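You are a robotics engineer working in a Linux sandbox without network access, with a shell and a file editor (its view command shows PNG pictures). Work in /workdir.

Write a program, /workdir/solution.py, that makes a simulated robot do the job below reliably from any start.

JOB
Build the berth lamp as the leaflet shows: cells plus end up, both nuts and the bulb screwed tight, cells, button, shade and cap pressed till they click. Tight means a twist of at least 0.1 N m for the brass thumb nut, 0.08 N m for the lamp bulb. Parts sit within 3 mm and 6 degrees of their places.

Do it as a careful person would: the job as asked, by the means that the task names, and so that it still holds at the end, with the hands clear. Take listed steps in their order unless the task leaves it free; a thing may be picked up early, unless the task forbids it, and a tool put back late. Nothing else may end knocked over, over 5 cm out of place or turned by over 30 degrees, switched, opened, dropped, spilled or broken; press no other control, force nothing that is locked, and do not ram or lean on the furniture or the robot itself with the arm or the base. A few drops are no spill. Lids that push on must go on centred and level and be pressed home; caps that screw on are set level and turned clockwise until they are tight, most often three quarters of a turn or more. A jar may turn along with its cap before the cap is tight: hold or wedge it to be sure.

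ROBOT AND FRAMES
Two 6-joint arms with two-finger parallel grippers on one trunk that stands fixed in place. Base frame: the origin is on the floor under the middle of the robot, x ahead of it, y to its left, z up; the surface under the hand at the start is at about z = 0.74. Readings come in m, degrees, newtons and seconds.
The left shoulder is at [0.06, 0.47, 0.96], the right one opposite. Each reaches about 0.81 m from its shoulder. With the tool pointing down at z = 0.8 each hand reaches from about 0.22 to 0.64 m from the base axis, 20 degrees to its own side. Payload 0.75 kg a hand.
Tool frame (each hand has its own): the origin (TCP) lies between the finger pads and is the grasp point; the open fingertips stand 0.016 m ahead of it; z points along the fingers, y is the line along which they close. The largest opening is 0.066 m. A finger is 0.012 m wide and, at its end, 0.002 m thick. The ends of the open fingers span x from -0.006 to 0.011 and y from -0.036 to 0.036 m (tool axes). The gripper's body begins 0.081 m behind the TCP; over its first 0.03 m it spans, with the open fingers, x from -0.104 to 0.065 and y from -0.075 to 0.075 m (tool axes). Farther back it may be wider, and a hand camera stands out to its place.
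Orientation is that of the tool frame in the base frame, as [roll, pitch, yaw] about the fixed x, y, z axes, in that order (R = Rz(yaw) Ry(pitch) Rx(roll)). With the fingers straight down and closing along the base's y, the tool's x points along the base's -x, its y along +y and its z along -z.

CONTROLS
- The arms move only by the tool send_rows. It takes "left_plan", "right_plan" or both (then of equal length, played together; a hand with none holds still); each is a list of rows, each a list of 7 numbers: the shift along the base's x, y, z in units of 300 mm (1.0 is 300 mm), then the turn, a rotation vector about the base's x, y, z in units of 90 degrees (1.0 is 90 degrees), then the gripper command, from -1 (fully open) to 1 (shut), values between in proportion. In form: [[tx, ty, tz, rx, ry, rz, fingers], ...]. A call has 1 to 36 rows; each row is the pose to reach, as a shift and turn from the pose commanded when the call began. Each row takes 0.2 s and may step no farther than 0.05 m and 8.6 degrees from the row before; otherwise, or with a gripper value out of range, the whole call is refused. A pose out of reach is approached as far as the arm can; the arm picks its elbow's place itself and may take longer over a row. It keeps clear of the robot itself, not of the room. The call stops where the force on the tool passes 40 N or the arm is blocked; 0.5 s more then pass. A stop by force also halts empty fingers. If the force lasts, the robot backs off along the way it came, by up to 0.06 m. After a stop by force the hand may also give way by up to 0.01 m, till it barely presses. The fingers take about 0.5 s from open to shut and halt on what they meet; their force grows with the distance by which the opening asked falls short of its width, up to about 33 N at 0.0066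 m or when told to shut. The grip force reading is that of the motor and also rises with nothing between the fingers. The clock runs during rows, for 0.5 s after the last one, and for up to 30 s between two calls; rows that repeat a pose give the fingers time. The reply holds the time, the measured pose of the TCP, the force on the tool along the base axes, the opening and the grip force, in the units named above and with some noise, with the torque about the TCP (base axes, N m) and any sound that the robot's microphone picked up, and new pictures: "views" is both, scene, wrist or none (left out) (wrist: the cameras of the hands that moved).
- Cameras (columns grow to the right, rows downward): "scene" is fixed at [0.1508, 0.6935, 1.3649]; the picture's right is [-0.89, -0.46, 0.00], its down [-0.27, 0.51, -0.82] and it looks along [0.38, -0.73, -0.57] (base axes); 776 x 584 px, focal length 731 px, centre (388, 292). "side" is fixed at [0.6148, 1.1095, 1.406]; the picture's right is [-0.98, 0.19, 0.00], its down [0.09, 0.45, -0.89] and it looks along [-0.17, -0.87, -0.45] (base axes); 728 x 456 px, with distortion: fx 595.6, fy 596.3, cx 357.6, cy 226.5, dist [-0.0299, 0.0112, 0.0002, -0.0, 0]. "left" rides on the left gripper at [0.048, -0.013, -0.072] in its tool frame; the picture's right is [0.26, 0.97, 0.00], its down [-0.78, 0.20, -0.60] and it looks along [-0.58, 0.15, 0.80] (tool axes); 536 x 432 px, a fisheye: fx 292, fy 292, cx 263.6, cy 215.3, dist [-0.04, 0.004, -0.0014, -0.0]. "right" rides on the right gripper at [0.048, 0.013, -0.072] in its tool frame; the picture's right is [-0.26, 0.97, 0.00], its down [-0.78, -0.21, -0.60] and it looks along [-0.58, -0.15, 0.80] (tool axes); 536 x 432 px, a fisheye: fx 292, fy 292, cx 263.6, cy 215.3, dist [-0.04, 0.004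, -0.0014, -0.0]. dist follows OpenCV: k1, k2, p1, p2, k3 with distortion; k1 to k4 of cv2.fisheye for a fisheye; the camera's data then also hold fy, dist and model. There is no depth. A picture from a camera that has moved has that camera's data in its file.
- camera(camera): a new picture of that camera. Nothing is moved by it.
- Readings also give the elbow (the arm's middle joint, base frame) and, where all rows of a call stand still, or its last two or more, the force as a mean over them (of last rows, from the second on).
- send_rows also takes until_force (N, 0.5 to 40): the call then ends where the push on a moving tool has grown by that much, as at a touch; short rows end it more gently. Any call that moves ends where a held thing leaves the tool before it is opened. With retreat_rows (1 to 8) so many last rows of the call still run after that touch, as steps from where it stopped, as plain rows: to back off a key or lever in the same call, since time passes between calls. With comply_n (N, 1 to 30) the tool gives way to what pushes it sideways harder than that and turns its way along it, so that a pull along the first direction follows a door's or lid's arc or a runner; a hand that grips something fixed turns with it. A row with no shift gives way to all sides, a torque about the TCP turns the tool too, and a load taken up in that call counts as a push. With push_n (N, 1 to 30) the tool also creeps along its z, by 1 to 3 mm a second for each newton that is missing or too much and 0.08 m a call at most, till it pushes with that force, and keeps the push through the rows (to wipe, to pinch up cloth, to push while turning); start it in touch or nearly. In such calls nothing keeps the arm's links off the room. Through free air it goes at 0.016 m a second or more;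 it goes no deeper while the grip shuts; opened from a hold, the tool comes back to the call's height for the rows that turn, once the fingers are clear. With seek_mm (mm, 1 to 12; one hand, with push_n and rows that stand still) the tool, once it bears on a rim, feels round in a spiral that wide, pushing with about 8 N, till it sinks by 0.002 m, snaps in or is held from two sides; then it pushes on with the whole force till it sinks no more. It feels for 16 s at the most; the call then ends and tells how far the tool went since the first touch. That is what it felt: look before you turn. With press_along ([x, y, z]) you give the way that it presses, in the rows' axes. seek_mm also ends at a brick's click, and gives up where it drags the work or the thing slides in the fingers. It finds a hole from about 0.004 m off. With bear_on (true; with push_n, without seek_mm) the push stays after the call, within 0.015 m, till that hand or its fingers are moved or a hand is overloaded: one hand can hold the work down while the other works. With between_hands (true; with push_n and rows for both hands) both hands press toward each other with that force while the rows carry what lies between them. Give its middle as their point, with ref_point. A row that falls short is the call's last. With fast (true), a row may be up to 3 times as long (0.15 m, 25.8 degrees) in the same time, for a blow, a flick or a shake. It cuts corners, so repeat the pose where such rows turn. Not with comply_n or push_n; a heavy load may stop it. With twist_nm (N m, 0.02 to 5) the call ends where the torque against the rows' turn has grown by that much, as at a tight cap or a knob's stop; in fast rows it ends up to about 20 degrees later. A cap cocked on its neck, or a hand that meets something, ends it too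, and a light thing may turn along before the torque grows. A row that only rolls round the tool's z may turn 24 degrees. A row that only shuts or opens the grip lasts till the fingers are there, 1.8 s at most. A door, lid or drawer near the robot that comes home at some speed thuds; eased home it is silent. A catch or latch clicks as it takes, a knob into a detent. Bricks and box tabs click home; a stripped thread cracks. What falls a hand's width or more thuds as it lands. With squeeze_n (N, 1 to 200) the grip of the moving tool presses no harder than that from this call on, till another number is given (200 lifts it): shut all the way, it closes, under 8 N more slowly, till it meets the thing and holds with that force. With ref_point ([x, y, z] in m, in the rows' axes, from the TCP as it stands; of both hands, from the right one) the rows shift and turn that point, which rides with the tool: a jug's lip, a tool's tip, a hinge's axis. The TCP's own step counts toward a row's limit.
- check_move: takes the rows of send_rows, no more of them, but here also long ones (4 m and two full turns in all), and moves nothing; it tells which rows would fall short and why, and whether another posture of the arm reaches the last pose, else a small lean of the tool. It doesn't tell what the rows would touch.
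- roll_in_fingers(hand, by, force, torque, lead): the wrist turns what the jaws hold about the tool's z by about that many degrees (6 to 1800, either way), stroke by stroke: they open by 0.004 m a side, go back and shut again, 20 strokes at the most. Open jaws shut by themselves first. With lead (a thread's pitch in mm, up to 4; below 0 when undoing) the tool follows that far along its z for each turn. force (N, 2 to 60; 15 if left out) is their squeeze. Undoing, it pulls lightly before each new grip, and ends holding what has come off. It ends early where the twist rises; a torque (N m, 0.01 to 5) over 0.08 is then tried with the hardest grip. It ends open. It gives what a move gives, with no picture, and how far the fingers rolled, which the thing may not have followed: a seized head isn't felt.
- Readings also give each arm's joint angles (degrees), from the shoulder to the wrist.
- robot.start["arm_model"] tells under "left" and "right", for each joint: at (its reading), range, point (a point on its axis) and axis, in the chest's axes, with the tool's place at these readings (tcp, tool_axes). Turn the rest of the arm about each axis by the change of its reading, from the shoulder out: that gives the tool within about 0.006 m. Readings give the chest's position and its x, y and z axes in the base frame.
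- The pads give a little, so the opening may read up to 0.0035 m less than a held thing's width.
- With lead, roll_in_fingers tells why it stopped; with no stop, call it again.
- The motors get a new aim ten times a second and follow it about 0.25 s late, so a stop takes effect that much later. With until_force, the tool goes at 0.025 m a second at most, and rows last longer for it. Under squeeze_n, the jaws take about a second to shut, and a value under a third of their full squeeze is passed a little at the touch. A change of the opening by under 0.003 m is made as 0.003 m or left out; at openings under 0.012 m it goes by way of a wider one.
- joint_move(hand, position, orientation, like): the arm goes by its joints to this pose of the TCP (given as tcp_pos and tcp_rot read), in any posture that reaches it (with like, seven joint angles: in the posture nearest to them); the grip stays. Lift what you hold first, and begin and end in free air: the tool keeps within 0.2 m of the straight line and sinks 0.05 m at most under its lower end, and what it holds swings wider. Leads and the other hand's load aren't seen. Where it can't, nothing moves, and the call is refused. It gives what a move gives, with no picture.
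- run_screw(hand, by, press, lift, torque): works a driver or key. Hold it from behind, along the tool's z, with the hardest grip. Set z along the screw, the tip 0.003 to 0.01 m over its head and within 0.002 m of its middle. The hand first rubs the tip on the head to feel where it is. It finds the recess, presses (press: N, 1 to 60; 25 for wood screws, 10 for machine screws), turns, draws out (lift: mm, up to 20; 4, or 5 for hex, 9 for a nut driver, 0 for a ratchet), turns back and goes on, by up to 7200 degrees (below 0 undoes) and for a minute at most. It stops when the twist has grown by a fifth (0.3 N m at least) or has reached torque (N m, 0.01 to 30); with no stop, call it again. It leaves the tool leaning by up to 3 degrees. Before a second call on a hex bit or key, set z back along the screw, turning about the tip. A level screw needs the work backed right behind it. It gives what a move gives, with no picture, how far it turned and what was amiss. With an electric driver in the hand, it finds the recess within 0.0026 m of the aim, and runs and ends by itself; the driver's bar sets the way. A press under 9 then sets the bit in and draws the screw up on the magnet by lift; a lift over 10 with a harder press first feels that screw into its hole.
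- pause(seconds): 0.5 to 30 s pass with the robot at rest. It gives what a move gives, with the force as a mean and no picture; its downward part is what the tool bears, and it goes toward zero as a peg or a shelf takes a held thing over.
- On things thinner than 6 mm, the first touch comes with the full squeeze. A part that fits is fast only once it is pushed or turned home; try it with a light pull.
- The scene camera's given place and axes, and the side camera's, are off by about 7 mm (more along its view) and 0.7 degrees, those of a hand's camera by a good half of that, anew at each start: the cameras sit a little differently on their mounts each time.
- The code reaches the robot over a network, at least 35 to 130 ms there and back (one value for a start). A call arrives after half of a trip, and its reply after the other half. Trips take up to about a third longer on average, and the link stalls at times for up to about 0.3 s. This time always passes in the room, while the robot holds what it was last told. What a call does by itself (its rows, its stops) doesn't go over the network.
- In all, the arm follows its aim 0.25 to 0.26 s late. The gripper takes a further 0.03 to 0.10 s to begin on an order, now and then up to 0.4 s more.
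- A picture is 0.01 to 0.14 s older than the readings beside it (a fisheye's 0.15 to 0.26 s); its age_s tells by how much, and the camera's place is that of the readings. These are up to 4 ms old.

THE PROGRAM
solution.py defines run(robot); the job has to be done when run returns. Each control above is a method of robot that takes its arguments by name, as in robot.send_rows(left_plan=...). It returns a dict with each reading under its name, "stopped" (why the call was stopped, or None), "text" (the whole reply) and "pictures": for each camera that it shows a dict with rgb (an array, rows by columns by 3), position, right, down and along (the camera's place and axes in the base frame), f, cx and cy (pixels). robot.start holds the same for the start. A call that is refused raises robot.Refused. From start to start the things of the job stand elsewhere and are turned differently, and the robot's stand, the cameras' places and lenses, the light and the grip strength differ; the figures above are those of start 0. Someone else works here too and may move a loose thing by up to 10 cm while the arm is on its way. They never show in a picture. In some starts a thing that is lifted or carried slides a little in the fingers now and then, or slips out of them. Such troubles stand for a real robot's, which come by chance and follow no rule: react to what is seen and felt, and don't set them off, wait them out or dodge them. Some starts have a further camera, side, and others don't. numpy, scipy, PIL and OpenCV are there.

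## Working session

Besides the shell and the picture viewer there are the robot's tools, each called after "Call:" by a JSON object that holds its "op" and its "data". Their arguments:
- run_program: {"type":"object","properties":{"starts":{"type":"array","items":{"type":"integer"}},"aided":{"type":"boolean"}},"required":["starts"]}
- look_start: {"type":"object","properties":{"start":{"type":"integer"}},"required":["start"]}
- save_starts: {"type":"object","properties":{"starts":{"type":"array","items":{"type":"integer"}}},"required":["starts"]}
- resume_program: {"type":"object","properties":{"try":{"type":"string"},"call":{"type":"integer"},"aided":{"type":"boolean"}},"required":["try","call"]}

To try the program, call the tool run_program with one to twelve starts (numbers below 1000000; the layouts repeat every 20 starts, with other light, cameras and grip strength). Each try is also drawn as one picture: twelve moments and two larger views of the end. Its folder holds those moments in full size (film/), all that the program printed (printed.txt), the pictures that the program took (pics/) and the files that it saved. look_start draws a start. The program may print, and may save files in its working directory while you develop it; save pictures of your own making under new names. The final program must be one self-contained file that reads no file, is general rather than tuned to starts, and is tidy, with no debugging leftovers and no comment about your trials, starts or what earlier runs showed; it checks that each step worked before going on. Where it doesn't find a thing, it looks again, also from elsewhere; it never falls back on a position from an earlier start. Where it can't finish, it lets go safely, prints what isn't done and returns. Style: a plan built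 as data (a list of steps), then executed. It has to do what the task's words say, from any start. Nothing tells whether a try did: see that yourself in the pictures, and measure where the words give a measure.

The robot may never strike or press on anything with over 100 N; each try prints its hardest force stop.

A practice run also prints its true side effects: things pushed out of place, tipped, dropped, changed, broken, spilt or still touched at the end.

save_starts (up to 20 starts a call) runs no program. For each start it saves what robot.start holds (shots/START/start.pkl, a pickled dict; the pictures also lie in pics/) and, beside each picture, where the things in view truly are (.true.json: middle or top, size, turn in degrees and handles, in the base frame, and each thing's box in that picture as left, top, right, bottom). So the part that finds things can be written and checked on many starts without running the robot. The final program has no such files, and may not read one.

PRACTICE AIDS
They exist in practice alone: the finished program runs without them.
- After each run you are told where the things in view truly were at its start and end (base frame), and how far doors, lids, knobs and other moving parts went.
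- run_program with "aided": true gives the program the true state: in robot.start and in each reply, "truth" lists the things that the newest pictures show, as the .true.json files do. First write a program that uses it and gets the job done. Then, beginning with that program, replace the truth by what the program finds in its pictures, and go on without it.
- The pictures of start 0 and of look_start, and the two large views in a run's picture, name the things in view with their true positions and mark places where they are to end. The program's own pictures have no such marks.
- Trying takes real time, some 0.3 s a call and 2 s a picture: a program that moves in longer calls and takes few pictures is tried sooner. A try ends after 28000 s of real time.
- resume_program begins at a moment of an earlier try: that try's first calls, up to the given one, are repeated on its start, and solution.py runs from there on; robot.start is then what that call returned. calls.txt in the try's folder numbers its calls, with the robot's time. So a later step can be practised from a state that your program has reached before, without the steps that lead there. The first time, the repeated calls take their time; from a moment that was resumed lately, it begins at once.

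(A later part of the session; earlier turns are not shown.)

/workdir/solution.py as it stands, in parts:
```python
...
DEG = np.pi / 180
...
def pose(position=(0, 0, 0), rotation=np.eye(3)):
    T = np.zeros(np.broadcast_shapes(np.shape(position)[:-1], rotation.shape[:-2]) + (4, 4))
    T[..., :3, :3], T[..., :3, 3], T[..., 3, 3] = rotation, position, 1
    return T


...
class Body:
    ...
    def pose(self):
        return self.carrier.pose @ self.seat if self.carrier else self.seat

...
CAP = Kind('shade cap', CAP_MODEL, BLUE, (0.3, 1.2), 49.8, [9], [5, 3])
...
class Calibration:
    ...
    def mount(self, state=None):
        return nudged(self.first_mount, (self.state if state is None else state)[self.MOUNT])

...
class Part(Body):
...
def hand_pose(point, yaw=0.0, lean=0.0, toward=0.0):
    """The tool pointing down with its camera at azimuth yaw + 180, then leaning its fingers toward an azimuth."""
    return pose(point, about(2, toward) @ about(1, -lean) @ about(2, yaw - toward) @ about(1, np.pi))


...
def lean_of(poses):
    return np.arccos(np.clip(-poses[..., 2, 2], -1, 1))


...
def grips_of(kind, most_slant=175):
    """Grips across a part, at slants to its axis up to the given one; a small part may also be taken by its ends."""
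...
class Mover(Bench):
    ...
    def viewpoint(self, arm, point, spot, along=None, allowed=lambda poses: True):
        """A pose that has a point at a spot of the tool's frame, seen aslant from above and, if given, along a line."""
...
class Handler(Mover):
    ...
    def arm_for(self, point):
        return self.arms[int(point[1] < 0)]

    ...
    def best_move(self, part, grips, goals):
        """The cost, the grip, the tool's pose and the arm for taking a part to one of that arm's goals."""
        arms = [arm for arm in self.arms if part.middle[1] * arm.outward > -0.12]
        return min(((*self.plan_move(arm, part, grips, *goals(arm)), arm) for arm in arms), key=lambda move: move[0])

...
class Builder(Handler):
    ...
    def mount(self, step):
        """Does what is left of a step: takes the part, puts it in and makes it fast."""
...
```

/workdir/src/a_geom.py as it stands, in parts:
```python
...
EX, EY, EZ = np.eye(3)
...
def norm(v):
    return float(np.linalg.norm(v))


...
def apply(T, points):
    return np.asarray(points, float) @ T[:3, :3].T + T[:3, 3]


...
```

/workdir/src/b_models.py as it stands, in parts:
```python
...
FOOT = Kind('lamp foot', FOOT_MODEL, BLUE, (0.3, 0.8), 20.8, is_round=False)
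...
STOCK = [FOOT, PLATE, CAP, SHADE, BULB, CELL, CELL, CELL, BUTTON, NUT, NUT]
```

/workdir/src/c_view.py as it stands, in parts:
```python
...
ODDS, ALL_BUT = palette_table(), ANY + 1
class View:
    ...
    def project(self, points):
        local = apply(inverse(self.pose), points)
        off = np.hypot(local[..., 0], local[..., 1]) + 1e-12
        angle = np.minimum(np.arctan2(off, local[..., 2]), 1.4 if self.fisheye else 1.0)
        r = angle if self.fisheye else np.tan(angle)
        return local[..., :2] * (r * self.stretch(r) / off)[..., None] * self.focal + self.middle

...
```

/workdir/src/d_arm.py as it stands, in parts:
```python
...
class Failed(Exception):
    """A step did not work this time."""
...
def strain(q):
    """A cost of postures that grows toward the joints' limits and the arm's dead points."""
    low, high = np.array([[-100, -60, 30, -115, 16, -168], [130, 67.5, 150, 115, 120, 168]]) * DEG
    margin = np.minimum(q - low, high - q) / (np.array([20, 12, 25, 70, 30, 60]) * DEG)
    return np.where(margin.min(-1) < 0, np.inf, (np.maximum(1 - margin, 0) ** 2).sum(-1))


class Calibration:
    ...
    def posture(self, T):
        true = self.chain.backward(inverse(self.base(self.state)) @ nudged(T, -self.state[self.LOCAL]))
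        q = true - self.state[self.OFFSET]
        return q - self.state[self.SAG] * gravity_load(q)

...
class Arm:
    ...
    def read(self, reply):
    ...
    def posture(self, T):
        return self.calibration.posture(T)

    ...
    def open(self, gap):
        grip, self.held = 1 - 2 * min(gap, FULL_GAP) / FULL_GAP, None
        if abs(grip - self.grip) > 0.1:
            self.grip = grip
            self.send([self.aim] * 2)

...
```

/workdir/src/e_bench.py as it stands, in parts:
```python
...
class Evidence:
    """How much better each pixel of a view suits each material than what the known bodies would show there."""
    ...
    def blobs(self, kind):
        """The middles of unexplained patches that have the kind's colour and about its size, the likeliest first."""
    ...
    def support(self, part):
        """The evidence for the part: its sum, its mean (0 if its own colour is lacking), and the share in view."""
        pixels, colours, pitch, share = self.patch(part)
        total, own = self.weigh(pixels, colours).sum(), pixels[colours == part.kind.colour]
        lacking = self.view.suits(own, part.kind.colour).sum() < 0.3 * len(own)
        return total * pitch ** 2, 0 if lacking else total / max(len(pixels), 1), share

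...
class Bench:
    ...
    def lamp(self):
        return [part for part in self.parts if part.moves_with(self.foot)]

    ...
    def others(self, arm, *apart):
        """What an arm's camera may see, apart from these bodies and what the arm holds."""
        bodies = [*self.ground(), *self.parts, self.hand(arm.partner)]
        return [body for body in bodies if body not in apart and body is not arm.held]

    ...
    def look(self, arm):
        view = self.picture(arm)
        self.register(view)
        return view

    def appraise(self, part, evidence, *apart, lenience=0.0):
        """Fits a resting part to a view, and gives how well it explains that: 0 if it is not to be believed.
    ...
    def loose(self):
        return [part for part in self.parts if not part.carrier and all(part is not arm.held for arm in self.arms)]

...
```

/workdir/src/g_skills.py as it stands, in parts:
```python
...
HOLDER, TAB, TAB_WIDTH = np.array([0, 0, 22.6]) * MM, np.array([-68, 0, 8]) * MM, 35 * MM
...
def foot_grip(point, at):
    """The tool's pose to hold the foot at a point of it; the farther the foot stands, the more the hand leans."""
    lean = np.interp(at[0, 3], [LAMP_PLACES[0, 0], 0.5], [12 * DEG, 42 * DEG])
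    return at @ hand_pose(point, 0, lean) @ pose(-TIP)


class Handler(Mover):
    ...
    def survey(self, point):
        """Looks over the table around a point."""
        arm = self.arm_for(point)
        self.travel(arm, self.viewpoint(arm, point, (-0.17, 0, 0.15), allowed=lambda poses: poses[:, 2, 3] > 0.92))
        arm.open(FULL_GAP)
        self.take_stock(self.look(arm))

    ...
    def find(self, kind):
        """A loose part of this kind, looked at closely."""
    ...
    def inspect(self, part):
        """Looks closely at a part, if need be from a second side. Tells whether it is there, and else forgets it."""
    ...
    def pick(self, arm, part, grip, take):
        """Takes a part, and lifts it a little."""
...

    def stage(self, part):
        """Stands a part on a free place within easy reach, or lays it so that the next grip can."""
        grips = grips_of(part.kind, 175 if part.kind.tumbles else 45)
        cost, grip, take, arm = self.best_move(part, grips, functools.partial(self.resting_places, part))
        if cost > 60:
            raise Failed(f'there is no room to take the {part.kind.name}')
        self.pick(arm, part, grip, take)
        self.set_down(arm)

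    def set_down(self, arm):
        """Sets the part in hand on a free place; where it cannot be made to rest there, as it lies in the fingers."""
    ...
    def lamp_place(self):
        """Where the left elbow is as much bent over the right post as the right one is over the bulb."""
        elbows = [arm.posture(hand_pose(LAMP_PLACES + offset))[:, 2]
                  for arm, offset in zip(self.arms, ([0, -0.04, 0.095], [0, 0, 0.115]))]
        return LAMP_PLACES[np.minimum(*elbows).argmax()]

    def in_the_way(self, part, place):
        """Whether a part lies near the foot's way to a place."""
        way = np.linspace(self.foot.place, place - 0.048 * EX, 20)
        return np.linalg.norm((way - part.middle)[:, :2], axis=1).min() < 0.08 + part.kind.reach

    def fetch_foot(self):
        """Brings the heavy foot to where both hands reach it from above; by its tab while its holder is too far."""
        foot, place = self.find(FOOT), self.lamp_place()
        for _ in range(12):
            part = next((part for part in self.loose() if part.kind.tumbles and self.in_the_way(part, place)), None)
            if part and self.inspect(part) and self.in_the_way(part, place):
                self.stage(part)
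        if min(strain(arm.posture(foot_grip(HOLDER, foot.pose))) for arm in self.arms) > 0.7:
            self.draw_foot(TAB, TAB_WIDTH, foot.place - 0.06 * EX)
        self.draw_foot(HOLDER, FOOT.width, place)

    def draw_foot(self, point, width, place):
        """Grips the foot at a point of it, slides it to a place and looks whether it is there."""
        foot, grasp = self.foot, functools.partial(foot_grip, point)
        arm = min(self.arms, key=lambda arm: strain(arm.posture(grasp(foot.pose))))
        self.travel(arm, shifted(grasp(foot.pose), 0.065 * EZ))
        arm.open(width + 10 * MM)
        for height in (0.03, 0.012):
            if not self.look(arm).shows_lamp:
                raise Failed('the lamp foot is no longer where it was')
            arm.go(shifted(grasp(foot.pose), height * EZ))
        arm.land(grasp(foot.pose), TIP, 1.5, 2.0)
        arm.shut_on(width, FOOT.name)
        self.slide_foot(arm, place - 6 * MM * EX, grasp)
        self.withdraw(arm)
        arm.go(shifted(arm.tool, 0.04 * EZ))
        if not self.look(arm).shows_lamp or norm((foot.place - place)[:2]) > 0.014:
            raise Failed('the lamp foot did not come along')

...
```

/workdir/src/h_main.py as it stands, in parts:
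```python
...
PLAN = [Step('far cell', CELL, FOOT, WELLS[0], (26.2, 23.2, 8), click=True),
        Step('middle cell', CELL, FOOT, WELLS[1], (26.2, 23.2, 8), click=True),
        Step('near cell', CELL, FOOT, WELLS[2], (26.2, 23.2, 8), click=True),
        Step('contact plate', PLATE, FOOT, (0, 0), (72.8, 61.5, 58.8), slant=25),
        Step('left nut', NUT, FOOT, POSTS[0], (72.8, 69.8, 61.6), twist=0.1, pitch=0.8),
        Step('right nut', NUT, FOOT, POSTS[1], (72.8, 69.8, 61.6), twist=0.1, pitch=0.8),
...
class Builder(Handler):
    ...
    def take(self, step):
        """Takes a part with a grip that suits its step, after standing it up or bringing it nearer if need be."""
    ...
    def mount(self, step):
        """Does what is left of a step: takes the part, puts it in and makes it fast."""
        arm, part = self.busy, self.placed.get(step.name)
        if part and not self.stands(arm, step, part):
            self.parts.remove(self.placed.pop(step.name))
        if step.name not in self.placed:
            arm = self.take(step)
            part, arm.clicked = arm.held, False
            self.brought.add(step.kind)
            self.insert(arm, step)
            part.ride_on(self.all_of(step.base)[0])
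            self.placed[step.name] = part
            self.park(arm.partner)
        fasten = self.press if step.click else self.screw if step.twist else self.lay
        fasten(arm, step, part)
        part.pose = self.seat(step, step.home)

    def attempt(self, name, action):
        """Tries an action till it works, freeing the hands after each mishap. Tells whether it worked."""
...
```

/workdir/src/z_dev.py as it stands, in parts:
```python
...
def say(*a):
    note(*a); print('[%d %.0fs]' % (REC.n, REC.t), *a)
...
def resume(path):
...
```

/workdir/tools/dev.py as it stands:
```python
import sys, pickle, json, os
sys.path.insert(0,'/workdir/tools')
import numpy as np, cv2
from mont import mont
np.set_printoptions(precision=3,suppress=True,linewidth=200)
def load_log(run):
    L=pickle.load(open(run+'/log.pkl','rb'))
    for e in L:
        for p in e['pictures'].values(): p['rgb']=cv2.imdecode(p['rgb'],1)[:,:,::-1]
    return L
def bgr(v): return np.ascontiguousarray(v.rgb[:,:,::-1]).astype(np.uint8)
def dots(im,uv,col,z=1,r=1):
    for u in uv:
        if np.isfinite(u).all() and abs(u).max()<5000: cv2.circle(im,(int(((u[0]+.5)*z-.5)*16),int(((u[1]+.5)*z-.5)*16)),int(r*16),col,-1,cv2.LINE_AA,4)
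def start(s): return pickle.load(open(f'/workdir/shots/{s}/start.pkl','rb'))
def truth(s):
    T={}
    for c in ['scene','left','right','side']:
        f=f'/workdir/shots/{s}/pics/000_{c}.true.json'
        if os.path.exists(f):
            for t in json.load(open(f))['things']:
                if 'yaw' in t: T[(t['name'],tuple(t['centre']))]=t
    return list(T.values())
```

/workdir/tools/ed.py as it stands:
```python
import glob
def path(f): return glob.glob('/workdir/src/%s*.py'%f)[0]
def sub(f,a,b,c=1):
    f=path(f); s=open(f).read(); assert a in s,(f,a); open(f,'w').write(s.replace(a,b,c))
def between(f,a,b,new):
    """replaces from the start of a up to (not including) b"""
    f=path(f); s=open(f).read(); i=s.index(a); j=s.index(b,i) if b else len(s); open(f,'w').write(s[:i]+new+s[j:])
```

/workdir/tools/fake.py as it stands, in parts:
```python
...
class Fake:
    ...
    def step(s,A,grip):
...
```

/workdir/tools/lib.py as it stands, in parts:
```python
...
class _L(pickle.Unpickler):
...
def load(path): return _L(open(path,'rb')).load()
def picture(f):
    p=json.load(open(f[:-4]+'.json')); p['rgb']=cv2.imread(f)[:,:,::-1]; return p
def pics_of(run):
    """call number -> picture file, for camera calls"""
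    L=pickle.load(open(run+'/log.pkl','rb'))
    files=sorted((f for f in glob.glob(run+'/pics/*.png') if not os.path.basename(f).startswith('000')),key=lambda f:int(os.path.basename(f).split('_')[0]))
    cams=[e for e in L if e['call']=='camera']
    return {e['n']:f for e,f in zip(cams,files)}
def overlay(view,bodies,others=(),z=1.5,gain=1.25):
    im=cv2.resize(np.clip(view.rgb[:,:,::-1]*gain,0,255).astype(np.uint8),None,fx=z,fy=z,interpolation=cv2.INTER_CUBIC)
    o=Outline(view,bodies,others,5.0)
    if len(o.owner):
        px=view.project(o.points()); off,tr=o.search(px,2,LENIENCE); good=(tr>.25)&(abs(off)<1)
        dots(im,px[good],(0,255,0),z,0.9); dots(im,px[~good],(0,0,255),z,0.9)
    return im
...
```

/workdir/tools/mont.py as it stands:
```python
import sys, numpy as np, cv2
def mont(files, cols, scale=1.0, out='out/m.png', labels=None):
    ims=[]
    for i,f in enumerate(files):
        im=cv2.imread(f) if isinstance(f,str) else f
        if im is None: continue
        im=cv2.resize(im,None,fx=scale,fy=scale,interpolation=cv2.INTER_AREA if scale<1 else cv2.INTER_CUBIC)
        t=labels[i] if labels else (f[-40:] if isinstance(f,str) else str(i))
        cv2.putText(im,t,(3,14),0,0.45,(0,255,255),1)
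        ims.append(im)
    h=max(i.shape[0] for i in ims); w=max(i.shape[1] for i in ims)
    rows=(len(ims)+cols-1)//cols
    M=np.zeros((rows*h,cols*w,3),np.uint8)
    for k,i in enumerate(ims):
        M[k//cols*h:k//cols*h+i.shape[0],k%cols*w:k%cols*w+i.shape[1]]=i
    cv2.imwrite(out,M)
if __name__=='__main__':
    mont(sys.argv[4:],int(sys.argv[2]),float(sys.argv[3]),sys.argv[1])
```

```bash
cd /workdir; cat src/z_dev.py | head -120; cat tools/build.sh; ls exp
```

```text
# ---------------------------------------------------------------- dev harness
import pickle, time, os, traceback
np.set_printoptions(precision=2, suppress=True, linewidth=200)
U = np.repeat([MM, DEG], 3)


class Recorder:
    def __init__(s, robot):
        s.robot, s.start, s.Refused, s.n, s.log, s.t = robot, robot.start, robot.Refused, 0, [], robot.start['time_s']
        s.truth = robot.start.get('truth')

    def __getattr__(s, name):
        def call(**a):
            s.n += 1
            r = getattr(s.robot, name)(**a)
            s.t = r.get('time_s', s.t); s.truth = r.get('truth') or s.truth
            s.log.append({**{k: v for k, v in r.items() if k not in ('pictures', 'truth')}, 'call': name, 'args': a, 'n': s.n})
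            return r
        return call

    def __reduce__(s):
        return (int, (0,))


DETAIL = open('detail.txt', 'w')
def note(*a):
    print('[%d %.0fs]' % (REC.n, REC.t), *a, file=DETAIL, flush=True)
def say(*a):
    note(*a); print('[%d %.0fs]' % (REC.n, REC.t), *a)
def extras(r):
    return {k: v for k, v in r.items() if not k.startswith(('left_', 'right_', 'chest', 'left joints', 'right joints', 'truth', 'text', 'pictures', 'time_s', 'arm_model', 'stopped in')) and v is not None}
def show(arm, tag):
    note(tag, arm.side, 'tcp', arm.tool[:3, 3] / MM, 'F', np.array(arm.reply[arm.side + '_contact_force']), 'gap %.1f' % (arm.gap / MM), extras(arm.reply))

FITS = []
_finely = Fit.finely
def finely(s, *a, **k):
    _finely(s, *a, **k)
    v = s.views[-1]
    FITS.append(dict(n=REC.n, pose=v.pose, grey=v.grey, share=s.share, hits=s.hits, edges=s.edges,
                     bodies=[(b.solids, b.pose) for b in s.bodies], others=[(b.solids, b.pose) for b in s.others],
                     riders=[(b.solids, b.pose) for b in v.riders]))
    return s
Fit.finely = finely


def plain(x):
    if isinstance(x, Solid):
        return {'class': type(x).__name__, **{k: plain(v) for k, v in vars(x).items()}}
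    if isinstance(x, dict):
        return {k: plain(v) for k, v in x.items()}
    if isinstance(x, (list, tuple)):
        return type(x)(plain(v) for v in x)
    return x


import io
class Saver(pickle.Pickler):
    def persistent_id(s, o):
        if isinstance(o, Recorder): return 'REC'
        if isinstance(o, type) and globals().get(o.__name__) is o: return o.__name__
        return SHARED.get(id(o))
class Loader(pickle.Unpickler):
    def persistent_load(s, name): return REC if name == 'REC' else globals()[name]
SHARED = {id(v): k for k, v in list(globals().items()) if k.isupper() and (isinstance(v, list) and v and isinstance(v[0], Solid) or type(v).__name__ == 'Kind')}
def dump(o, name):
    with open(name, 'wb') as f: Saver(f).dump(o)
def checkpoint(bench, tag):
    dump(bench, 'state_%d.pkl' % REC.n); note('CHECKPOINT', tag)
def resume(path):
    bench = Loader(open(path, 'rb')).load(); REC.n = int(path.split('_')[-1][:-4])
    if not hasattr(bench, 'placed'):
        bench.placed = {s.name: p for s, p in zip(PLAN, [p for p in bench.parts if p.carrier])}; bench.upset = False
        bench.busy = next((a for a in bench.arms if not a.parked), bench.arms[0])
        for a in bench.arms: a.clicked = False
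    bench.arms[0].partner, bench.arms[1].partner = bench.arms[::-1]
    for a in bench.arms: a.read(REC.start)
    bench.__dict__.setdefault('vain', []); bench.__dict__.setdefault('clutter', [Body(CLOTHS, bench.board.pose)])
    for a in bench.arms:
        if not hasattr(a, 'commanded'): a.lose_aim(); a.friction = Friction(); a.regain_aim()
    return bench
def true_things():
    T = {}
    for t in REC.truth or []: T[t['name'], tuple(t.get('centre', ()))] = t
    return [t for t in T.values() if 'yaw' in t]

MOVES = []
_learn = Friction.learn
def learn(s, aim, q, directions):
    MOVES.append((REC.n, id(s), aim, q, directions, s.state.copy(), aim - s.aim(q, directions))); _learn(s, aim, q, directions)
Friction.learn = learn

LOOKS = {}
_picture = Bench.picture
def picture(s, arm):
    f = io.BytesIO(); Saver(f).dump(s); LOOKS[REC.n + 1] = (f.getvalue(), arm.side, true_things())
    v = _picture(s, arm); v.n = REC.n; return v
Bench.picture = picture

_register = Bench.register
def register(s, view, *a):
    before = view.arm.tool; f = _register(s, view, *a)
    note('   look', view.arm.side, 'share %.2f' % f.share, 'board %d/%d lamp %d/%d' % (f.hits[0], f.edges[0], f.hits[1:].sum(), f.edges[1:].sum()), 'corr', difference(view.arm.tool, before) / U, *(['foot', s.foot.place / MM, '%.1f' % (azimuth(s.foot.pose[:3, 0]) / DEG)] if s.foot else []))
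    return f
Bench.register = register


_confirm = Bench.confirm
def confirm(s, part, view):
    before = part.pose; ok = _confirm(s, part, view); note('   confirm', ok, difference(part.pose, before) / U); return ok
Bench.confirm = confirm
_take_aim = Arm.take_aim
def take_aim(s, T, point, *a, **k):
    n = REC.n; ok = _take_aim(s, T, point, *a, **k)
    note('   aim', ok, 'tries', REC.n - n, difference(s.calibration.tool(s.lowered(point, apply(T, point)[2])) @ pose(point), T @ pose(point)) / U); return ok
Arm.take_aim = take_aim


#!/bin/bash
# build.sh            -> final program ; build.sh dev [exp.py] -> with the dev harness
cd /workdir
F="src/a_geom.py src/b_models.py src/palette.py src/c_view.py src/d_arm.py src/e_bench.py $(ls src/[f-y]_*.py 2>/dev/null)"
if [ "$1" = dev ]; then cat $F src/z_dev.py $2 > solution.py; else cat $F > solution.py; fi
python -c "import ast;ast.parse(open('solution.py').read())"
e10.py
e11.py
e12.py
e13.py
e14.py
e15.py
e16.py
e17.py
e18.py
e19.py
e2.py
e3.py
e4.py
e5.py
e6.py
e7.py
e8.py
e9.py
```

```bash
cd /workdir; export OPENBLAS_NUM_THREADS=1; python - <<'E'
exec(open('/workdir/tools/lib.py').read())
print({k.name:(round(k.reach*1000),round(k.rim*1000)) for k in STOCK})
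for s in range(20):
    T={t['name']:np.array(t['centre']) for t in truth(s)}
    if 'lamp foot' not in T: print(s,'no foot'); continue
    foot=T['lamp foot']+[0.0155,0,0]
    way=np.linspace(foot,[0.333-0.048,0.015,0],20)
    out=[]
    for n in ('contact plate','lamp shade','shade cap'):
        if n in T:
            d=np.linalg.norm((way-T[n])[:,:2],axis=1); out.append('%s %s min %.0f now %.0f'%(n[-5:],np.round(T[n][:2]*1000),d.min()*1000,d[0]*1000))
    print(s,np.round(foot[:2]*1000),' | '.join(out))
E
```

```text
{'lamp foot': (100, 93), 'contact plate': (50, 49), 'shade cap': (27, 25), 'lamp shade': (84, 56), 'lamp bulb': (28, 7), 'cell': (26, 7), 'button': (13, 10), 'thumb nut': (14, 7)}
0 [548. -20.] plate [593. 140.] min 166 now 166 | shade [ 598. -170.] min 158 now 158 | e cap [ 440. -256.] min 248 now 260
1 [548.  30.] plate [593. 190.] min 166 now 166 | shade [ 598. -120.] min 158 now 158 | e cap [ 463. -302.] min 327 now 343
2 [548.  30.] plate [593. 190.] min 166 now 166 | shade [ 598. -120.] min 158 now 158 | e cap [ 434. -113.] min 136 now 183
3 [548. -20.] plate [593. 140.] min 166 now 166 | shade [ 635. -186.] min 187 now 187 | e cap [ 465. -332.] min 320 now 323
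4 [548.  30.] plate [593. 190.] min 166 now 166 | shade [ 599. -161.] min 198 now 198 | e cap [396. -91.] min 112 now 195
5 [548.  30.] plate [593. 190.] min 166 now 166 | shade [ 580. -149.] min 182 now 182 | e cap [ 457. -240.] min 264 now 285
6 [548. -70.] plate [593.  90.] min 166 now 166 | shade [ 598. -220.] min 158 now 158 | e cap [ 525. -386.] min 317 now 317
7 [548.  30.] plate [593. 190.] min 166 now 166 | shade [ 617. -142.] min 185 now 185 | e cap [ 491. -311.] min 337 now 346
8 [548. -20.] plate [593. 140.] min 166 now 166 | shade [ 604. -192.] min 181 now 181 | e cap [ 433. -194.] min 188 now 209
9 [548.  30.] plate [593. 190.] min 166 now 166 | shade [ 598. -120.] min 158 now 158 | e cap [ 387. -221.] min 241 now 298
10 [548. -70.] plate [593.  90.] min 166 now 166 | shade [ 609. -250.] min 190 now 190 | e cap [ 400. -166.] min 137 now 177
11 [548.  30.] plate [593. 190.] min 166 now 166 | shade [ 566. -119.] min 150 now 150 | e cap [ 443. -311.] min 334 now 357
12 [548.  30.] plate [593. 190.] min 166 now 166 | shade [ 598. -120.] min 158 now 158 | e cap [399. -88.] min 109 now 190
13 [548.  30.] plate [593. 190.] min 166 now 166 | shade [ 626. -190.] min 233 now 233 | e cap [ 473. -311.] min 336 now 349
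14 [548.  30.] plate [593. 190.] min 166 now 166 | shade [ 559. -166.] min 196 now 196 | e cap [ 398. -200.] min 221 now 275
15 no foot
16 [548.  30.] plate [593. 190.] min 166 now 166 | shade [ 617. -152.] min 194 now 194 | e cap [ 506. -313.] min 340 now 346
17 [548.  30.] plate [593. 190.] min 166 now 166 | shade [ 622. -140.] min 185 now 185 | e cap [ 563. -300.] min 330 now 330
18 [548.  30.] plate [593. 190.] min 166 now 166 | shade [ 572. -118.] min 150 now 150 | e cap [ 464. -283.] min 308 now 324
19 [548.  30.] plate [593. 190.] min 166 now 166 | shade [ 621. -128.] min 174 now 174 | e cap [388. -53.] min 74 now 181
```

```bash
cd /workdir; export OPENBLAS_NUM_THREADS=1; python - <<'E'
exec(open('/workdir/tools/ed.py').read())
sub('g','''        """Stands a part on a free place within easy reach, or lays it so that the next grip can."""
''','''        """Stands a part on a free place within easy reach, or lays it so that the next grip can.

        Tells whether there was room to take it.
        """
''')
sub('g','''        if cost > 60:
            raise Failed(f'there is no room to take the {part.kind.name}')
        self.pick(arm, part, grip, take)
        self.set_down(arm)
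''','''        if cost > dearest:
            return False
        self.pick(arm, part, grip, take)
        self.set_down(arm)
        return True
''')
sub('g','def stage(self, part):','def stage(self, part, dearest):')
between('g','    def in_the_way(self, part, place):','    def draw_foot(','''    def in_the_way(self, part, place):
        """Whether a part lies near the foot's way to a place."""
        way = np.linspace(self.foot.place, place - 0.048 * EX, 20)
        return np.linalg.norm((way[:, None] - apply(part.pose, part.kind.skin))[..., :2], axis=-1).min() < 0.087

    def clear_way(self, place):
        """Looks over the foot's way to a place, and sets aside the parts near it that are easily taken."""
        staying = [self.foot]
        for _ in range(12):
            self.survey((self.foot.place + place) / 2)
            part = next((part for part in self.loose() if part not in staying and self.in_the_way(part, place)), None)
            if not part:
                break
            if self.inspect(part) and self.in_the_way(part, place) and not self.stage(part, 60):
                staying.append(part)

    def fetch_foot(self):
        """Brings the heavy foot to where both hands reach it from above; by its tab while its holder is too far."""
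        foot, place = self.find(FOOT), self.lamp_place()
        if min(strain(arm.posture(foot_grip(HOLDER, foot.pose))) for arm in self.arms) > 0.7:
            self.clear_way(place)
            self.draw_foot(TAB, TAB_WIDTH, foot.place - 0.06 * EX)
        self.clear_way(place)
        self.draw_foot(HOLDER, FOOT.width, place)

''')
sub('h','''            self.stage(part)
        raise Failed(f'the {step.kind.name} could not be taken upright')''','''            if not self.stage(part, 100):
                raise Failed(f'there is no room to take the {part.kind.name}')
        raise Failed(f'the {step.kind.name} could not be taken upright')''')
sub('h','''        if step.name not in self.placed:
            arm = self.take(step)
''','''        if step.name not in self.placed:
            if step.covers:
                self.clear_way(self.foot.place)
            arm = self.take(step)
''')
E
grep -n "stage" src/*.py; sed -n 120,180p src/z_dev.py
```

```text
src/g_skills.py:164:    def stage(self, part, dearest):
src/g_skills.py:225:            if self.inspect(part) and self.in_the_way(part, place) and not self.stage(part, 60):
src/h_main.py:67:            if not self.stage(part, 100):
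src/z_dev.py:137:wrap_method(Handler, 'stage', before=lambda s, part: note('stage', part.kind.name))

def wrap_method(cls, name, after=None, before=None):
    f = getattr(cls, name)
    def g(s, *a, **k):
        b = before(s, *a, **k) if before else None
        r = f(s, *a, **k)
        if after: after(s, r, b, *a, **k)
        return r
    setattr(cls, name, g)
def wrap_steps(cls, name, each):
    f = getattr(cls, name)
    def g(s, *a, **k):
        for r in f(s, *a, **k):
            each(s, r, *a, **k); yield r
    setattr(cls, name, g)
short = lambda step: step.kind.name[-3:]
wrap_method(Handler, 'best_move', lambda s, r, b, part, *a: note('plan', part.kind.name, part.middle / MM, 'tilt %.0f' % (part.tilt / DEG), r[3].side, 'cost %.1f lean %.0f' % (r[0], lean_of(r[2]) / DEG)))
wrap_method(Handler, 'stage', before=lambda s, part: note('stage', part.kind.name))
wrap_method(Handler, 'set_down', before=lambda s, arm: note('set down', arm.held.kind.name))
wrap_method(Handler, 'survey', lambda s, r, b, p: note('survey', p / MM, 'missing', [k.name for k in s.missing()]))
wrap_method(Handler, 'inspect', lambda s, r, b, p: note('inspect', p.kind.name, r, p.middle / MM, 'tilt %.0f' % (p.tilt / DEG), 'moved', (p.middle - b) / MM), lambda s, p: p.middle)
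wrap_method(Handler, 'lamp_place', lambda s, r, b: note('lamp place', r / MM))
wrap_method(Handler, 'fetch_foot', lambda s, r, b: (say('foot', s.foot.place / MM, true_foot()), checkpoint(s, 'foot')))
wrap_method(Arm, 'land', lambda s, r, b, T, point, *a: note('   landed', (apply(s.tool, point) - apply(T, point)) / MM))
wrap_method(Arm, 'sinks_to', lambda s, r, b, point, z: b > 3 * MM + z and note('   relowered %.1f -> %.1f' % ((b - z) / MM, (apply(s.tool, point)[2] - z) / MM)), lambda s, point, z: apply(s.tool, point)[2])
wrap_method(Arm, 'shut_on', lambda s, r, b, w, name, *a: show(s, 'shut on ' + name))
wrap_method(Bench, 'fit_load', lambda s, r, b, v, h, shift, *a: note('   load', shift, 'share %.2f' % r[0].share, r[0].hits, 'moved', difference(r[1], v.arm.in_hand) / U))
wrap_method(Builder, 'watch', lambda s, r, b, arm: note('   watched', apply(inverse(s.foot.pose), arm.held.place) / MM, 'tilt %.1f' % (arm.held.tilt / DEG), truth_of(arm.held.kind.name[-3:])[-3:]))
wrap_steps(Arm, 'comb', lambda s, r, point, middle, *a: note('      comb', (apply(s.tool, point) - middle) / MM))
wrap_steps(Arm, 'twist', lambda s, r, angle, pace, *a: note('      tq%d %.2f gap %.1f' % (round(pace / DEG), r, s.gap / MM), s.tool[:3, 3] / MM, s.reply.get('heard') or ''))
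wrap_method(Builder, 'sink', lambda s, r, b, arm, step, f: note('   sunk', step.name, apply(inverse(s.site(step)), arm.held.place) / MM))
wrap_method(Builder, 'take', lambda s, r, b, step: checkpoint(s, 'taken ' + step.name))
wrap_method(Arm, 'push', lambda s, r, b, force, point: show(s, 'push %.0f' % norm(force)))
wrap_method(Builder, 'measure', lambda s, r, b, arm, step, part, rise: note('   measured', step.name, r, '%.1f share %.2f' % (s.height(step, part) / MM, FITS[-1]['share']), truth_of(short(step))[-3:], true_foot()))
wrap_method(Builder, 'tighten', lambda s, r, b, arm, step, part: say('   twist %.2f' % r))
wrap_method(Builder, 'mount', lambda s, r, b, step: (say(step.name, '%.1f' % (s.height(step, s.placed[step.name]) / MM), *truth_of(short(step))[-1:]), checkpoint(s, 'done ' + step.name)))
_init = Failed.__init__
def failed(s, text): note('FAILED', text); print('[%d]' % REC.n, end=' '); _init(s, text)
Failed.__init__ = failed

_run = run
def run(robot):
    global REC
    REC = Recorder(robot); t0 = time.process_time()
    try:
        (globals().get('experiment') or _run)(REC)
    except Exception:
        print(traceback.format_exc()[-900:]); note(traceback.format_exc())
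    finally:
        pickle.dump(REC.log, open('log.pkl', 'wb')); dump(FITS, 'fits.pkl'); dump(MOVES, 'moves.pkl'); dump(LOOKS, 'looks.pkl'); note('cpu', time.process_time() - t0)


def truth_of(name):
    T = true_things(); f = [t for t in T if t['name'] == 'lamp foot']
    if not f: return []
    R = about(2, (f[0]['yaw'] + 90) * DEG); o = np.array(f[0]['centre']) * 1000 + R @ [15, 0, -37]
    return [(*((np.array(t['centre']) * 1000 - o) @ R).round().astype(int).tolist(), t['tilt'], int(t['yaw'])) for t in T if t['name'].endswith(name) and norm((np.array(t['centre']) * 1000 - o)[:2]) < 90]


def true_foot():
    return [(*(np.array(t['centre'][:2]) * 1000).round().astype(int).tolist(), int(t['yaw']) + 90, t['tilt']) for t in true_things() if t['name'] == 'lamp foot']
```

```bash
cd /workdir; export OPENBLAS_NUM_THREADS=1; sed -i "s/wrap_method(Handler, 'stage', before=lambda s, part: note('stage', part.kind.name))/wrap_method(Handler, 'stage', before=lambda s, part, dearest: note('stage', part.kind.name))/" src/z_dev.py; tools/build.sh; awk 'length>120' solution.py | wc -l; cat > /tmp/a.py <<'E'
exec(open('/workdir/tools/lib.py').read())
import time
for run,n in (('036_start135',923),('036_start124',None),('036_start130',None)):
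    fs=sorted(glob.glob(f'runs/{run}/state_*.pkl'),key=lambda f:int(f.split('_')[-1][:-4]))
    for f in fs:
        b=load(f)
        if 'button' in b.placed and 'shade' not in b.placed and not any(a.held for a in b.arms): break
    p=b.foot.place; arm=b.arm_for(p); arm.partner.q=arm.partner.posture(hand_pose([0.28,0.42*arm.partner.outward,1.0]))
    T=b.viewpoint(arm,p,(-0.17,0,0.15),allowed=lambda poses: poses[:,2,3]>0.92)
    print(f,arm.side,T[:3,3],lean_of(T)/DEG,(T@arm.calibration.mount())[:3,3],[ (q.kind.name,b.in_the_way(q,p)) for q in b.loose()])
# cap against the foot, shade not yet on
b=load('runs/036_start135/state_923.pkl')
for xy in ((0.270,-0.046),(0.27,0.078),(0.331,-0.072),(0.331,0.104),(0.42,0.016),(0.213,0.016)):
    cap=Part(CAP,pose([*xy,0.74])); b.parts.append(cap)
    for a in b.arms: a.q=a.posture(hand_pose([0.28,0.42*a.outward,1.0]))
    t=time.time(); r=b.best_move(cap,grips_of(CAP,45),functools.partial(b.resting_places,cap)); print(xy,b.in_the_way(cap,b.foot.place),'%.1f'%r[0],r[3].side,'lean %.0f'%(lean_of(r[2])/DEG),'%.1fs'%(time.time()-t))
    b.parts.remove(cap)
E
python /tmp/a.py; (timeout 400 python tools/fake.py 19 2>&1 | tail -15)
```

```text
0
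runs/036_start135/state_923.pkl left [0.22 0.07 0.93] 14.999999999999995 [0.19 0.08 1.01] [('lamp foot', np.True_), ('lamp shade', np.False_)]
runs/036_start124/state_948.pkl left [0.21 0.03 0.93] 14.999999999999995 [0.18 0.03 1.01] [('lamp foot', np.True_), ('shade cap', np.False_), ('lamp shade', np.False_)]
runs/036_start130/state_1012.pkl left [0.24 0.12 0.93] 14.999999999999995 [0.22 0.13 1.01] [('lamp foot', np.True_), ('lamp shade', np.False_), ('shade cap', np.False_)]
(0.27, -0.046) True 7.0 right lean 5 14.5s
(0.27, 0.078) True 6.9 left lean 5 13.1s
(0.331, -0.072) True 1.0 right lean 0 6.5s
(0.331, 0.104) True 0.9 left lean 5 5.3s
(0.42, 0.016) True 1.5 left lean 0 6.0s
(0.213, 0.016) True 48.0 left lean 25 13.7s
The lamp is built.
fake time 1134, pictures 135, real 114
```

```bash
cd /workdir; cat exp/e19.py; cat exp/e18.py | head -30; sed -n '918,926p' runs/036_start135/calls.txt | cut -c1-150; grep -n CHECKPOINT runs/036_start135/detail.txt
```

```text
TRIES = 2
PLAN = PLAN[:8]


def experiment(robot):
    b = resume('/workdir/out/state_1001.pkl')
    old = Loader(open('/workdir/runs/030_start78/state_940.pkl', 'rb')).load()
    b.board.pose = old.board.pose
    for a, o in zip(b.arms, old.arms): a.calibration = o.calibration
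    b.touched(3)
    b.upset = True
    for step in PLAN[8:]:
        say(step.name, b.attempt(step.name, functools.partial(b.mount, step)))
    b.attempt('away', b.stand_clear)
918 1515.2 s send_rows
919 1517.0 s send_rows
920 1518.7 s send_rows
921 1520.5 s send_rows
922 1521.5 s send_rows
923 1523.0 s send_rows
924 1529.9 s send_rows
925 1531.3 s send_rows
926 1531.3 s camera
45:[99 197s] CHECKPOINT foot
57:[112 227s] CHECKPOINT taken far cell
82:[133 260s] CHECKPOINT done far cell
109:[170 329s] CHECKPOINT taken middle cell
132:[192 363s] CHECKPOINT done middle cell
162:[228 433s] CHECKPOINT taken near cell
185:[249 465s] CHECKPOINT done near cell
196:[262 486s] CHECKPOINT taken contact plate
216:[283 514s] CHECKPOINT done contact plate
244:[317 574s] CHECKPOINT taken left nut
409:[503 852s] CHECKPOINT done left nut
453:[561 954s] CHECKPOINT taken right nut
625:[751 1239s] CHECKPOINT done right nut
652:[787 1312s] CHECKPOINT taken bulb
735:[876 1448s] CHECKPOINT done bulb
746:[890 1471s] CHECKPOINT taken button
776:[923 1523s] CHECKPOINT done button
806:[957 1586s] CHECKPOINT taken shade
840:[996 1651s] CHECKPOINT done shade
```

```bash
cd /workdir; cat > exp/e20.py <<'E'


def experiment(robot):
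    b = resume('/workdir/runs/036_start135/state_923.pkl')
    for step in PLAN[8:]:
        say(step.name, b.attempt(step.name, functools.partial(b.mount, step)))
    b.attempt('away', b.stand_clear)
E
tools/build.sh dev exp/e20.py; cp -r src out/src_bak_037
```

```text
(no output)
```

Call:
{"op": "resume_program", "data": {"try": "036_start135", "call": 923}}

```text
start 135: the program ran to its end; ended at 1910 s after 187 calls; force stops 0; side effects: none; picture: runs/037_start135/film.png
truly, at the start (base frame, m): contact plate middle [0.643, 0.14, 0.76], turned -78.0 degrees; green cell middle [0.52, 0.268, 0.759], turned -2.0 degrees; green cell middle [0.523, 0.14, 0.78], turned -90.0 degrees; green cell middle [0.438, -0.011, 0.747], turned 16.0 degrees; brass thumb nut middle [0.539, 0.212, 0.761], turned -33.0 degrees; brass thumb nut middle [0.61, 0.228, 0.761], turned -83.0 degrees; lamp bulb middle [0.625, -0.301, 0.765], turned -72.0 degrees; dimmer button middle [0.529, -0.366, 0.748], turned 23.0 degrees; lamp shade middle [0.66, -0.185, 0.815], turned 178.0 degrees; shade cap middle [0.444, -0.101, 0.75], turned -93.0 degrees; lamp foot middle [0.583, -0.02, 0.789], turned -90.0 degrees; lamp parts board middle [0.603, -0.02, 0.753], turned -90.0 degrees
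truly, at the end (base frame, m): contact plate middle [0.322, 0.017, 0.808], turned -92.0 degrees; green cell middle [0.296, 0.018, 0.773], turned 79.0 degrees; green cell middle [0.348, 0.016, 0.773], turned 131.0 degrees; green cell middle [0.322, 0.017, 0.774], turned 21.0 degrees; brass thumb nut middle [0.323, 0.057, 0.814], turned 139.0 degrees; brass thumb nut middle [0.32, -0.023, 0.814], turned 120.0 degrees; lamp bulb middle [0.322, 0.017, 0.831], turned 93.0 degrees; dimmer button middle [0.245, 0.02, 0.766], turned -135.0 degrees; lamp shade middle [0.322, 0.017, 0.821], turned 13.0 degrees; shade cap middle [0.322, 0.017, 0.885], turned -104.0 degrees
[1027 1698s] shade 18.0
[1027 1698s] shade True
[1051] While cap: the hand did not get down to the shade cap.
[1109 1904s] cap 116.0
[1109 1904s] cap True
```

```bash
cd /workdir; grep -v "look \|load\|aim" runs/037_start135/detail.txt | cut -c1-170 | head -70
```

```text
[927 1537s] survey [331.38  16.11 740.32] missing ['shade cap']
[931 1550s] inspect lamp shade True [ 675.04 -175.39  815.6 ] tilt 0 moved [1.92 0.53 0.54]
[931 1550s] plan lamp shade [ 675.04 -175.39  815.6 ] tilt 0 right cost inf lean 20
[931 1550s] stage lamp shade
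[931 1550s] plan lamp shade [ 675.04 -175.39  815.6 ] tilt 0 right cost 2.0 lean 30
[934 1556s]    confirm True [ 0.26 -0.24  0.26  0.14 -0.25  0.04]
[938 1562s]    landed [-0.37  1.04  2.65]
[939 1563s] shut on lamp shade right tcp [ 671.75 -176.75  887.19] F [-8.5 -4.7  0.3] gap 41.1 {}
[941 1565s] set down lamp shade
[946 1577s]    landed [0.51 1.08 1.57]
[952 1585s] inspect lamp shade True [ 360.26 -218.89  802.94] tilt 0 moved [-0.25  0.03 -0.06]
[952 1585s] plan lamp shade [ 360.26 -218.89  802.94] tilt 0 right cost 0.0 lean 5
[955 1593s]    confirm True [ 0.24  0.47  0.1   0.22  0.12 -0.01]
[958 1598s]    landed [-0.51 -0.75  0.43]
[959 1598s] shut on lamp shade right tcp [ 358.61 -216.63  872.17] F [-1.6 -1.   0.5] gap 41.1 {}
[961 1601s] CHECKPOINT taken shade
[965 1613s]    watched [  1.55   0.08 131.93] tilt 0.3 []
[968 1620s]    watched [ 0.44 -0.37 26.84] tilt 0.2 []
[976 1628s]    watched [ 0.41  1.61 28.24] tilt 0.4 []
[978 1631s]       comb [-0.84 -0.87  0.36]
[979 1634s]       comb [-0.87 -0.8   0.37]
[980 1636s]       comb [ 1.56  0.24 -0.57]
[981 1638s]       comb [ 0.13 -0.1  -0.32]
[982 1640s]    sunk shade [ 1.99  0.6  23.35]
[984 1640s]    watched [-2.21 -1.19 23.21] tilt 1.9 []
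[987 1642s]    watched [ 0.28 -1.03 24.5 ] tilt 0.4 []
[995 1650s]    watched [ 0.88  1.63 27.45] tilt 0.3 []
[1004 1663s]       comb [-2.32 -1.43 -3.8 ]
[1005 1665s]    sunk shade [ 1.2   0.62 19.55]
[1007 1665s]    watched [ 0.52  0.22 19.2 ] tilt 0.5 []
[1009 1673s] push 7 right tcp [334.42  15.97 890.63] F [-1.  -1.4 10.5] gap 41.3 {}
[1010 1675s] push 11 right tcp [333.93  15.58 890.78] F [-3.1 -7.2 11.6] gap 41.3 {}
[1011 1677s] push 15 right tcp [333.93  15.61 890.46] F [ 3.1  6.7 20.9] gap 41.3 {}
[1017 1682s]    measured shade True 19.1 share 0.98 [] []
[1023 1692s]    landed [ 0.33 -0.72  1.54]
[1024 1693s] push 10 right tcp [335.17  16.91 884.21] F [ 3.7  7.3 16.6] gap 51.2 {}
[1025 1695s] push 15 right tcp [335.24  16.78 883.4 ] F [ 2.6  2.2 19.8] gap 51.2 {'heard': 'snap'}
[1027 1698s] shade 18.0
[1027 1698s] CHECKPOINT done shade
[1027 1698s] shade True
[1030 1710s] survey [536.19 168.33 751.91] missing ['shade cap']
[1034 1721s] survey [ 536.19 -191.67  751.91] missing ['shade cap']
[1037 1731s] survey [446.19  38.33 751.91] missing []
[1040 1742s] inspect shade cap True [270.13 -45.78 750.42] tilt 0 moved [ 0.45  0.29 -0.05]
[1040 1742s] plan shade cap [270.13 -45.78 750.42] tilt 0 right cost 363.3 lean 20
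[1040 1742s] stage shade cap
[1040 1742s] plan shade cap [270.13 -45.78 750.42] tilt 0 right cost 69.2 lean 45
[1044 1772s]    confirm True [ 0.09  0.25  0.13  0.17  0.16 -0.  ]
[1050 1781s]    landed [ 3.36  3.49 13.46]
[1051 1782s]    relowered 13.5 -> 13.2
[1051 1782s] FAILED the hand did not get down to the shade cap
[1057 1797s] inspect shade cap True [270.13 -46.43 750.43] tilt 0 moved [-0.12 -0.86 -0.12]
[1057 1797s] plan shade cap [270.13 -46.43 750.43] tilt 0 right cost 188.4 lean 20
[1057 1797s] stage shade cap
[1057 1797s] plan shade cap [270.13 -46.43 750.43] tilt 0 right cost 7.1 lean 45
[1060 1822s]    confirm True [ 0.12  0.71  0.19  0.71 -0.   -0.21]
[1064 1828s]    landed [-0.38 -0.73 -0.73]
[1065 1830s] shut on shade cap right tcp [272.68 -52.89 760.42] F [1.1 1.4 1.1] gap 48.9 {}
[1067 1832s] set down shade cap
[1072 1842s]    landed [1.89 0.98 3.04]
[1077 1849s] inspect shade cap True [ 281.41 -148.94  750.36] tilt 0 moved [-0.48  0.09 -0.14]
[1077 1849s] plan shade cap [ 281.41 -148.94  750.36] tilt 0 right cost 0.3 lean 5
[1079 1858s]    confirm True [-0.18  0.35 -0.05  0.03 -0.08 -0.  ]
[1083 1864s]    landed [-0.65  0.18 -0.33]
[1084 1866s] shut on shade cap right tcp [ 284.32 -145.2   759.54] F [1.1 0.1 1.2] gap 48.6 {}
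[1086 1868s] CHECKPOINT taken cap
[1088 1875s]    watched [ -0.54  -0.71 160.98] tilt 0.4 []
[1090 1878s]    watched [ -0.07  -0.68 151.43] tilt 0.4 []
[1093 1880s]    watched [  0.71   1.57 148.79] tilt 0.8 []
[1099 1889s]       comb [-0.65 -0.12 -2.45]
```

View /workdir/runs/037_start135/film.png

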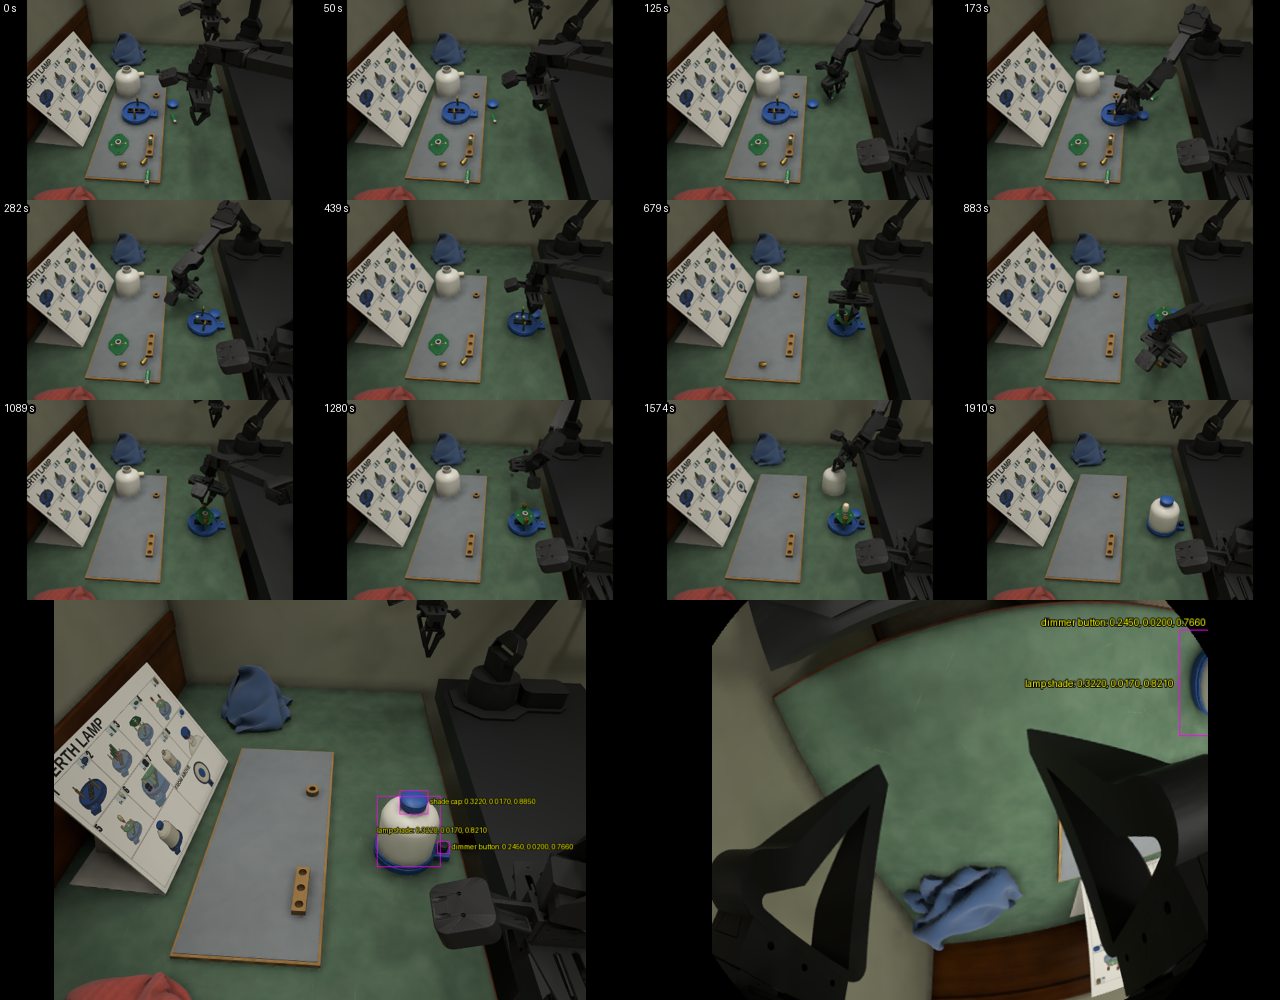

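```bash
cd /workdir; export OPENBLAS_NUM_THREADS=1; cat > /tmp/a.py <<'E'
exec(open('/workdir/tools/lib.py').read())
import io
P=pics_of('runs/037_start135')
L=load('runs/037_start135/looks.pkl')
print(list(L)[:4],[P[n] for n in list(L)[:2]])
n=927
b=_L(io.BytesIO(L[n][0])).load(); arm=[a for a in b.arms if a.side==L[n][1]][0]
class R:
    def camera(s,camera): return {'pictures':{camera:picture(P[n])}}
b.robot=R()
v=b.look(arm)
ev=Evidence(v,b.others(arm))
print(ev.blobs(CAP), v.project(np.array([0.27,-0.046,0.755])))
cap=Part(CAP,pose([0.27,-0.046,0.74])); print(ev.support(cap)); print(b.appraise(cap,ev),cap.place)
odd=np.uint8(ODDS[CAP.colour][v.codes] > np.maximum(ev.usual+0.2,0.4))*255
cv2.imwrite('out/x.png',np.hstack([overlay(v,b.lamp(),[]),cv2.resize(np.dstack([odd]*3),None,fx=1.5,fy=1.5)]))
E
python /tmp/a.py
```

```text
[927, 931, 934, 941] ['runs/037_start135/pics/989_left.png', 'runs/037_start135/pics/993_right.png']
[array([179.22, 310.66])] [189.36 310.81]
(np.float64(746.7465829753854), np.float32(2.0718951), np.float64(0.2771855010660981))
0.0 [ 0.27 -0.05  0.74]
```

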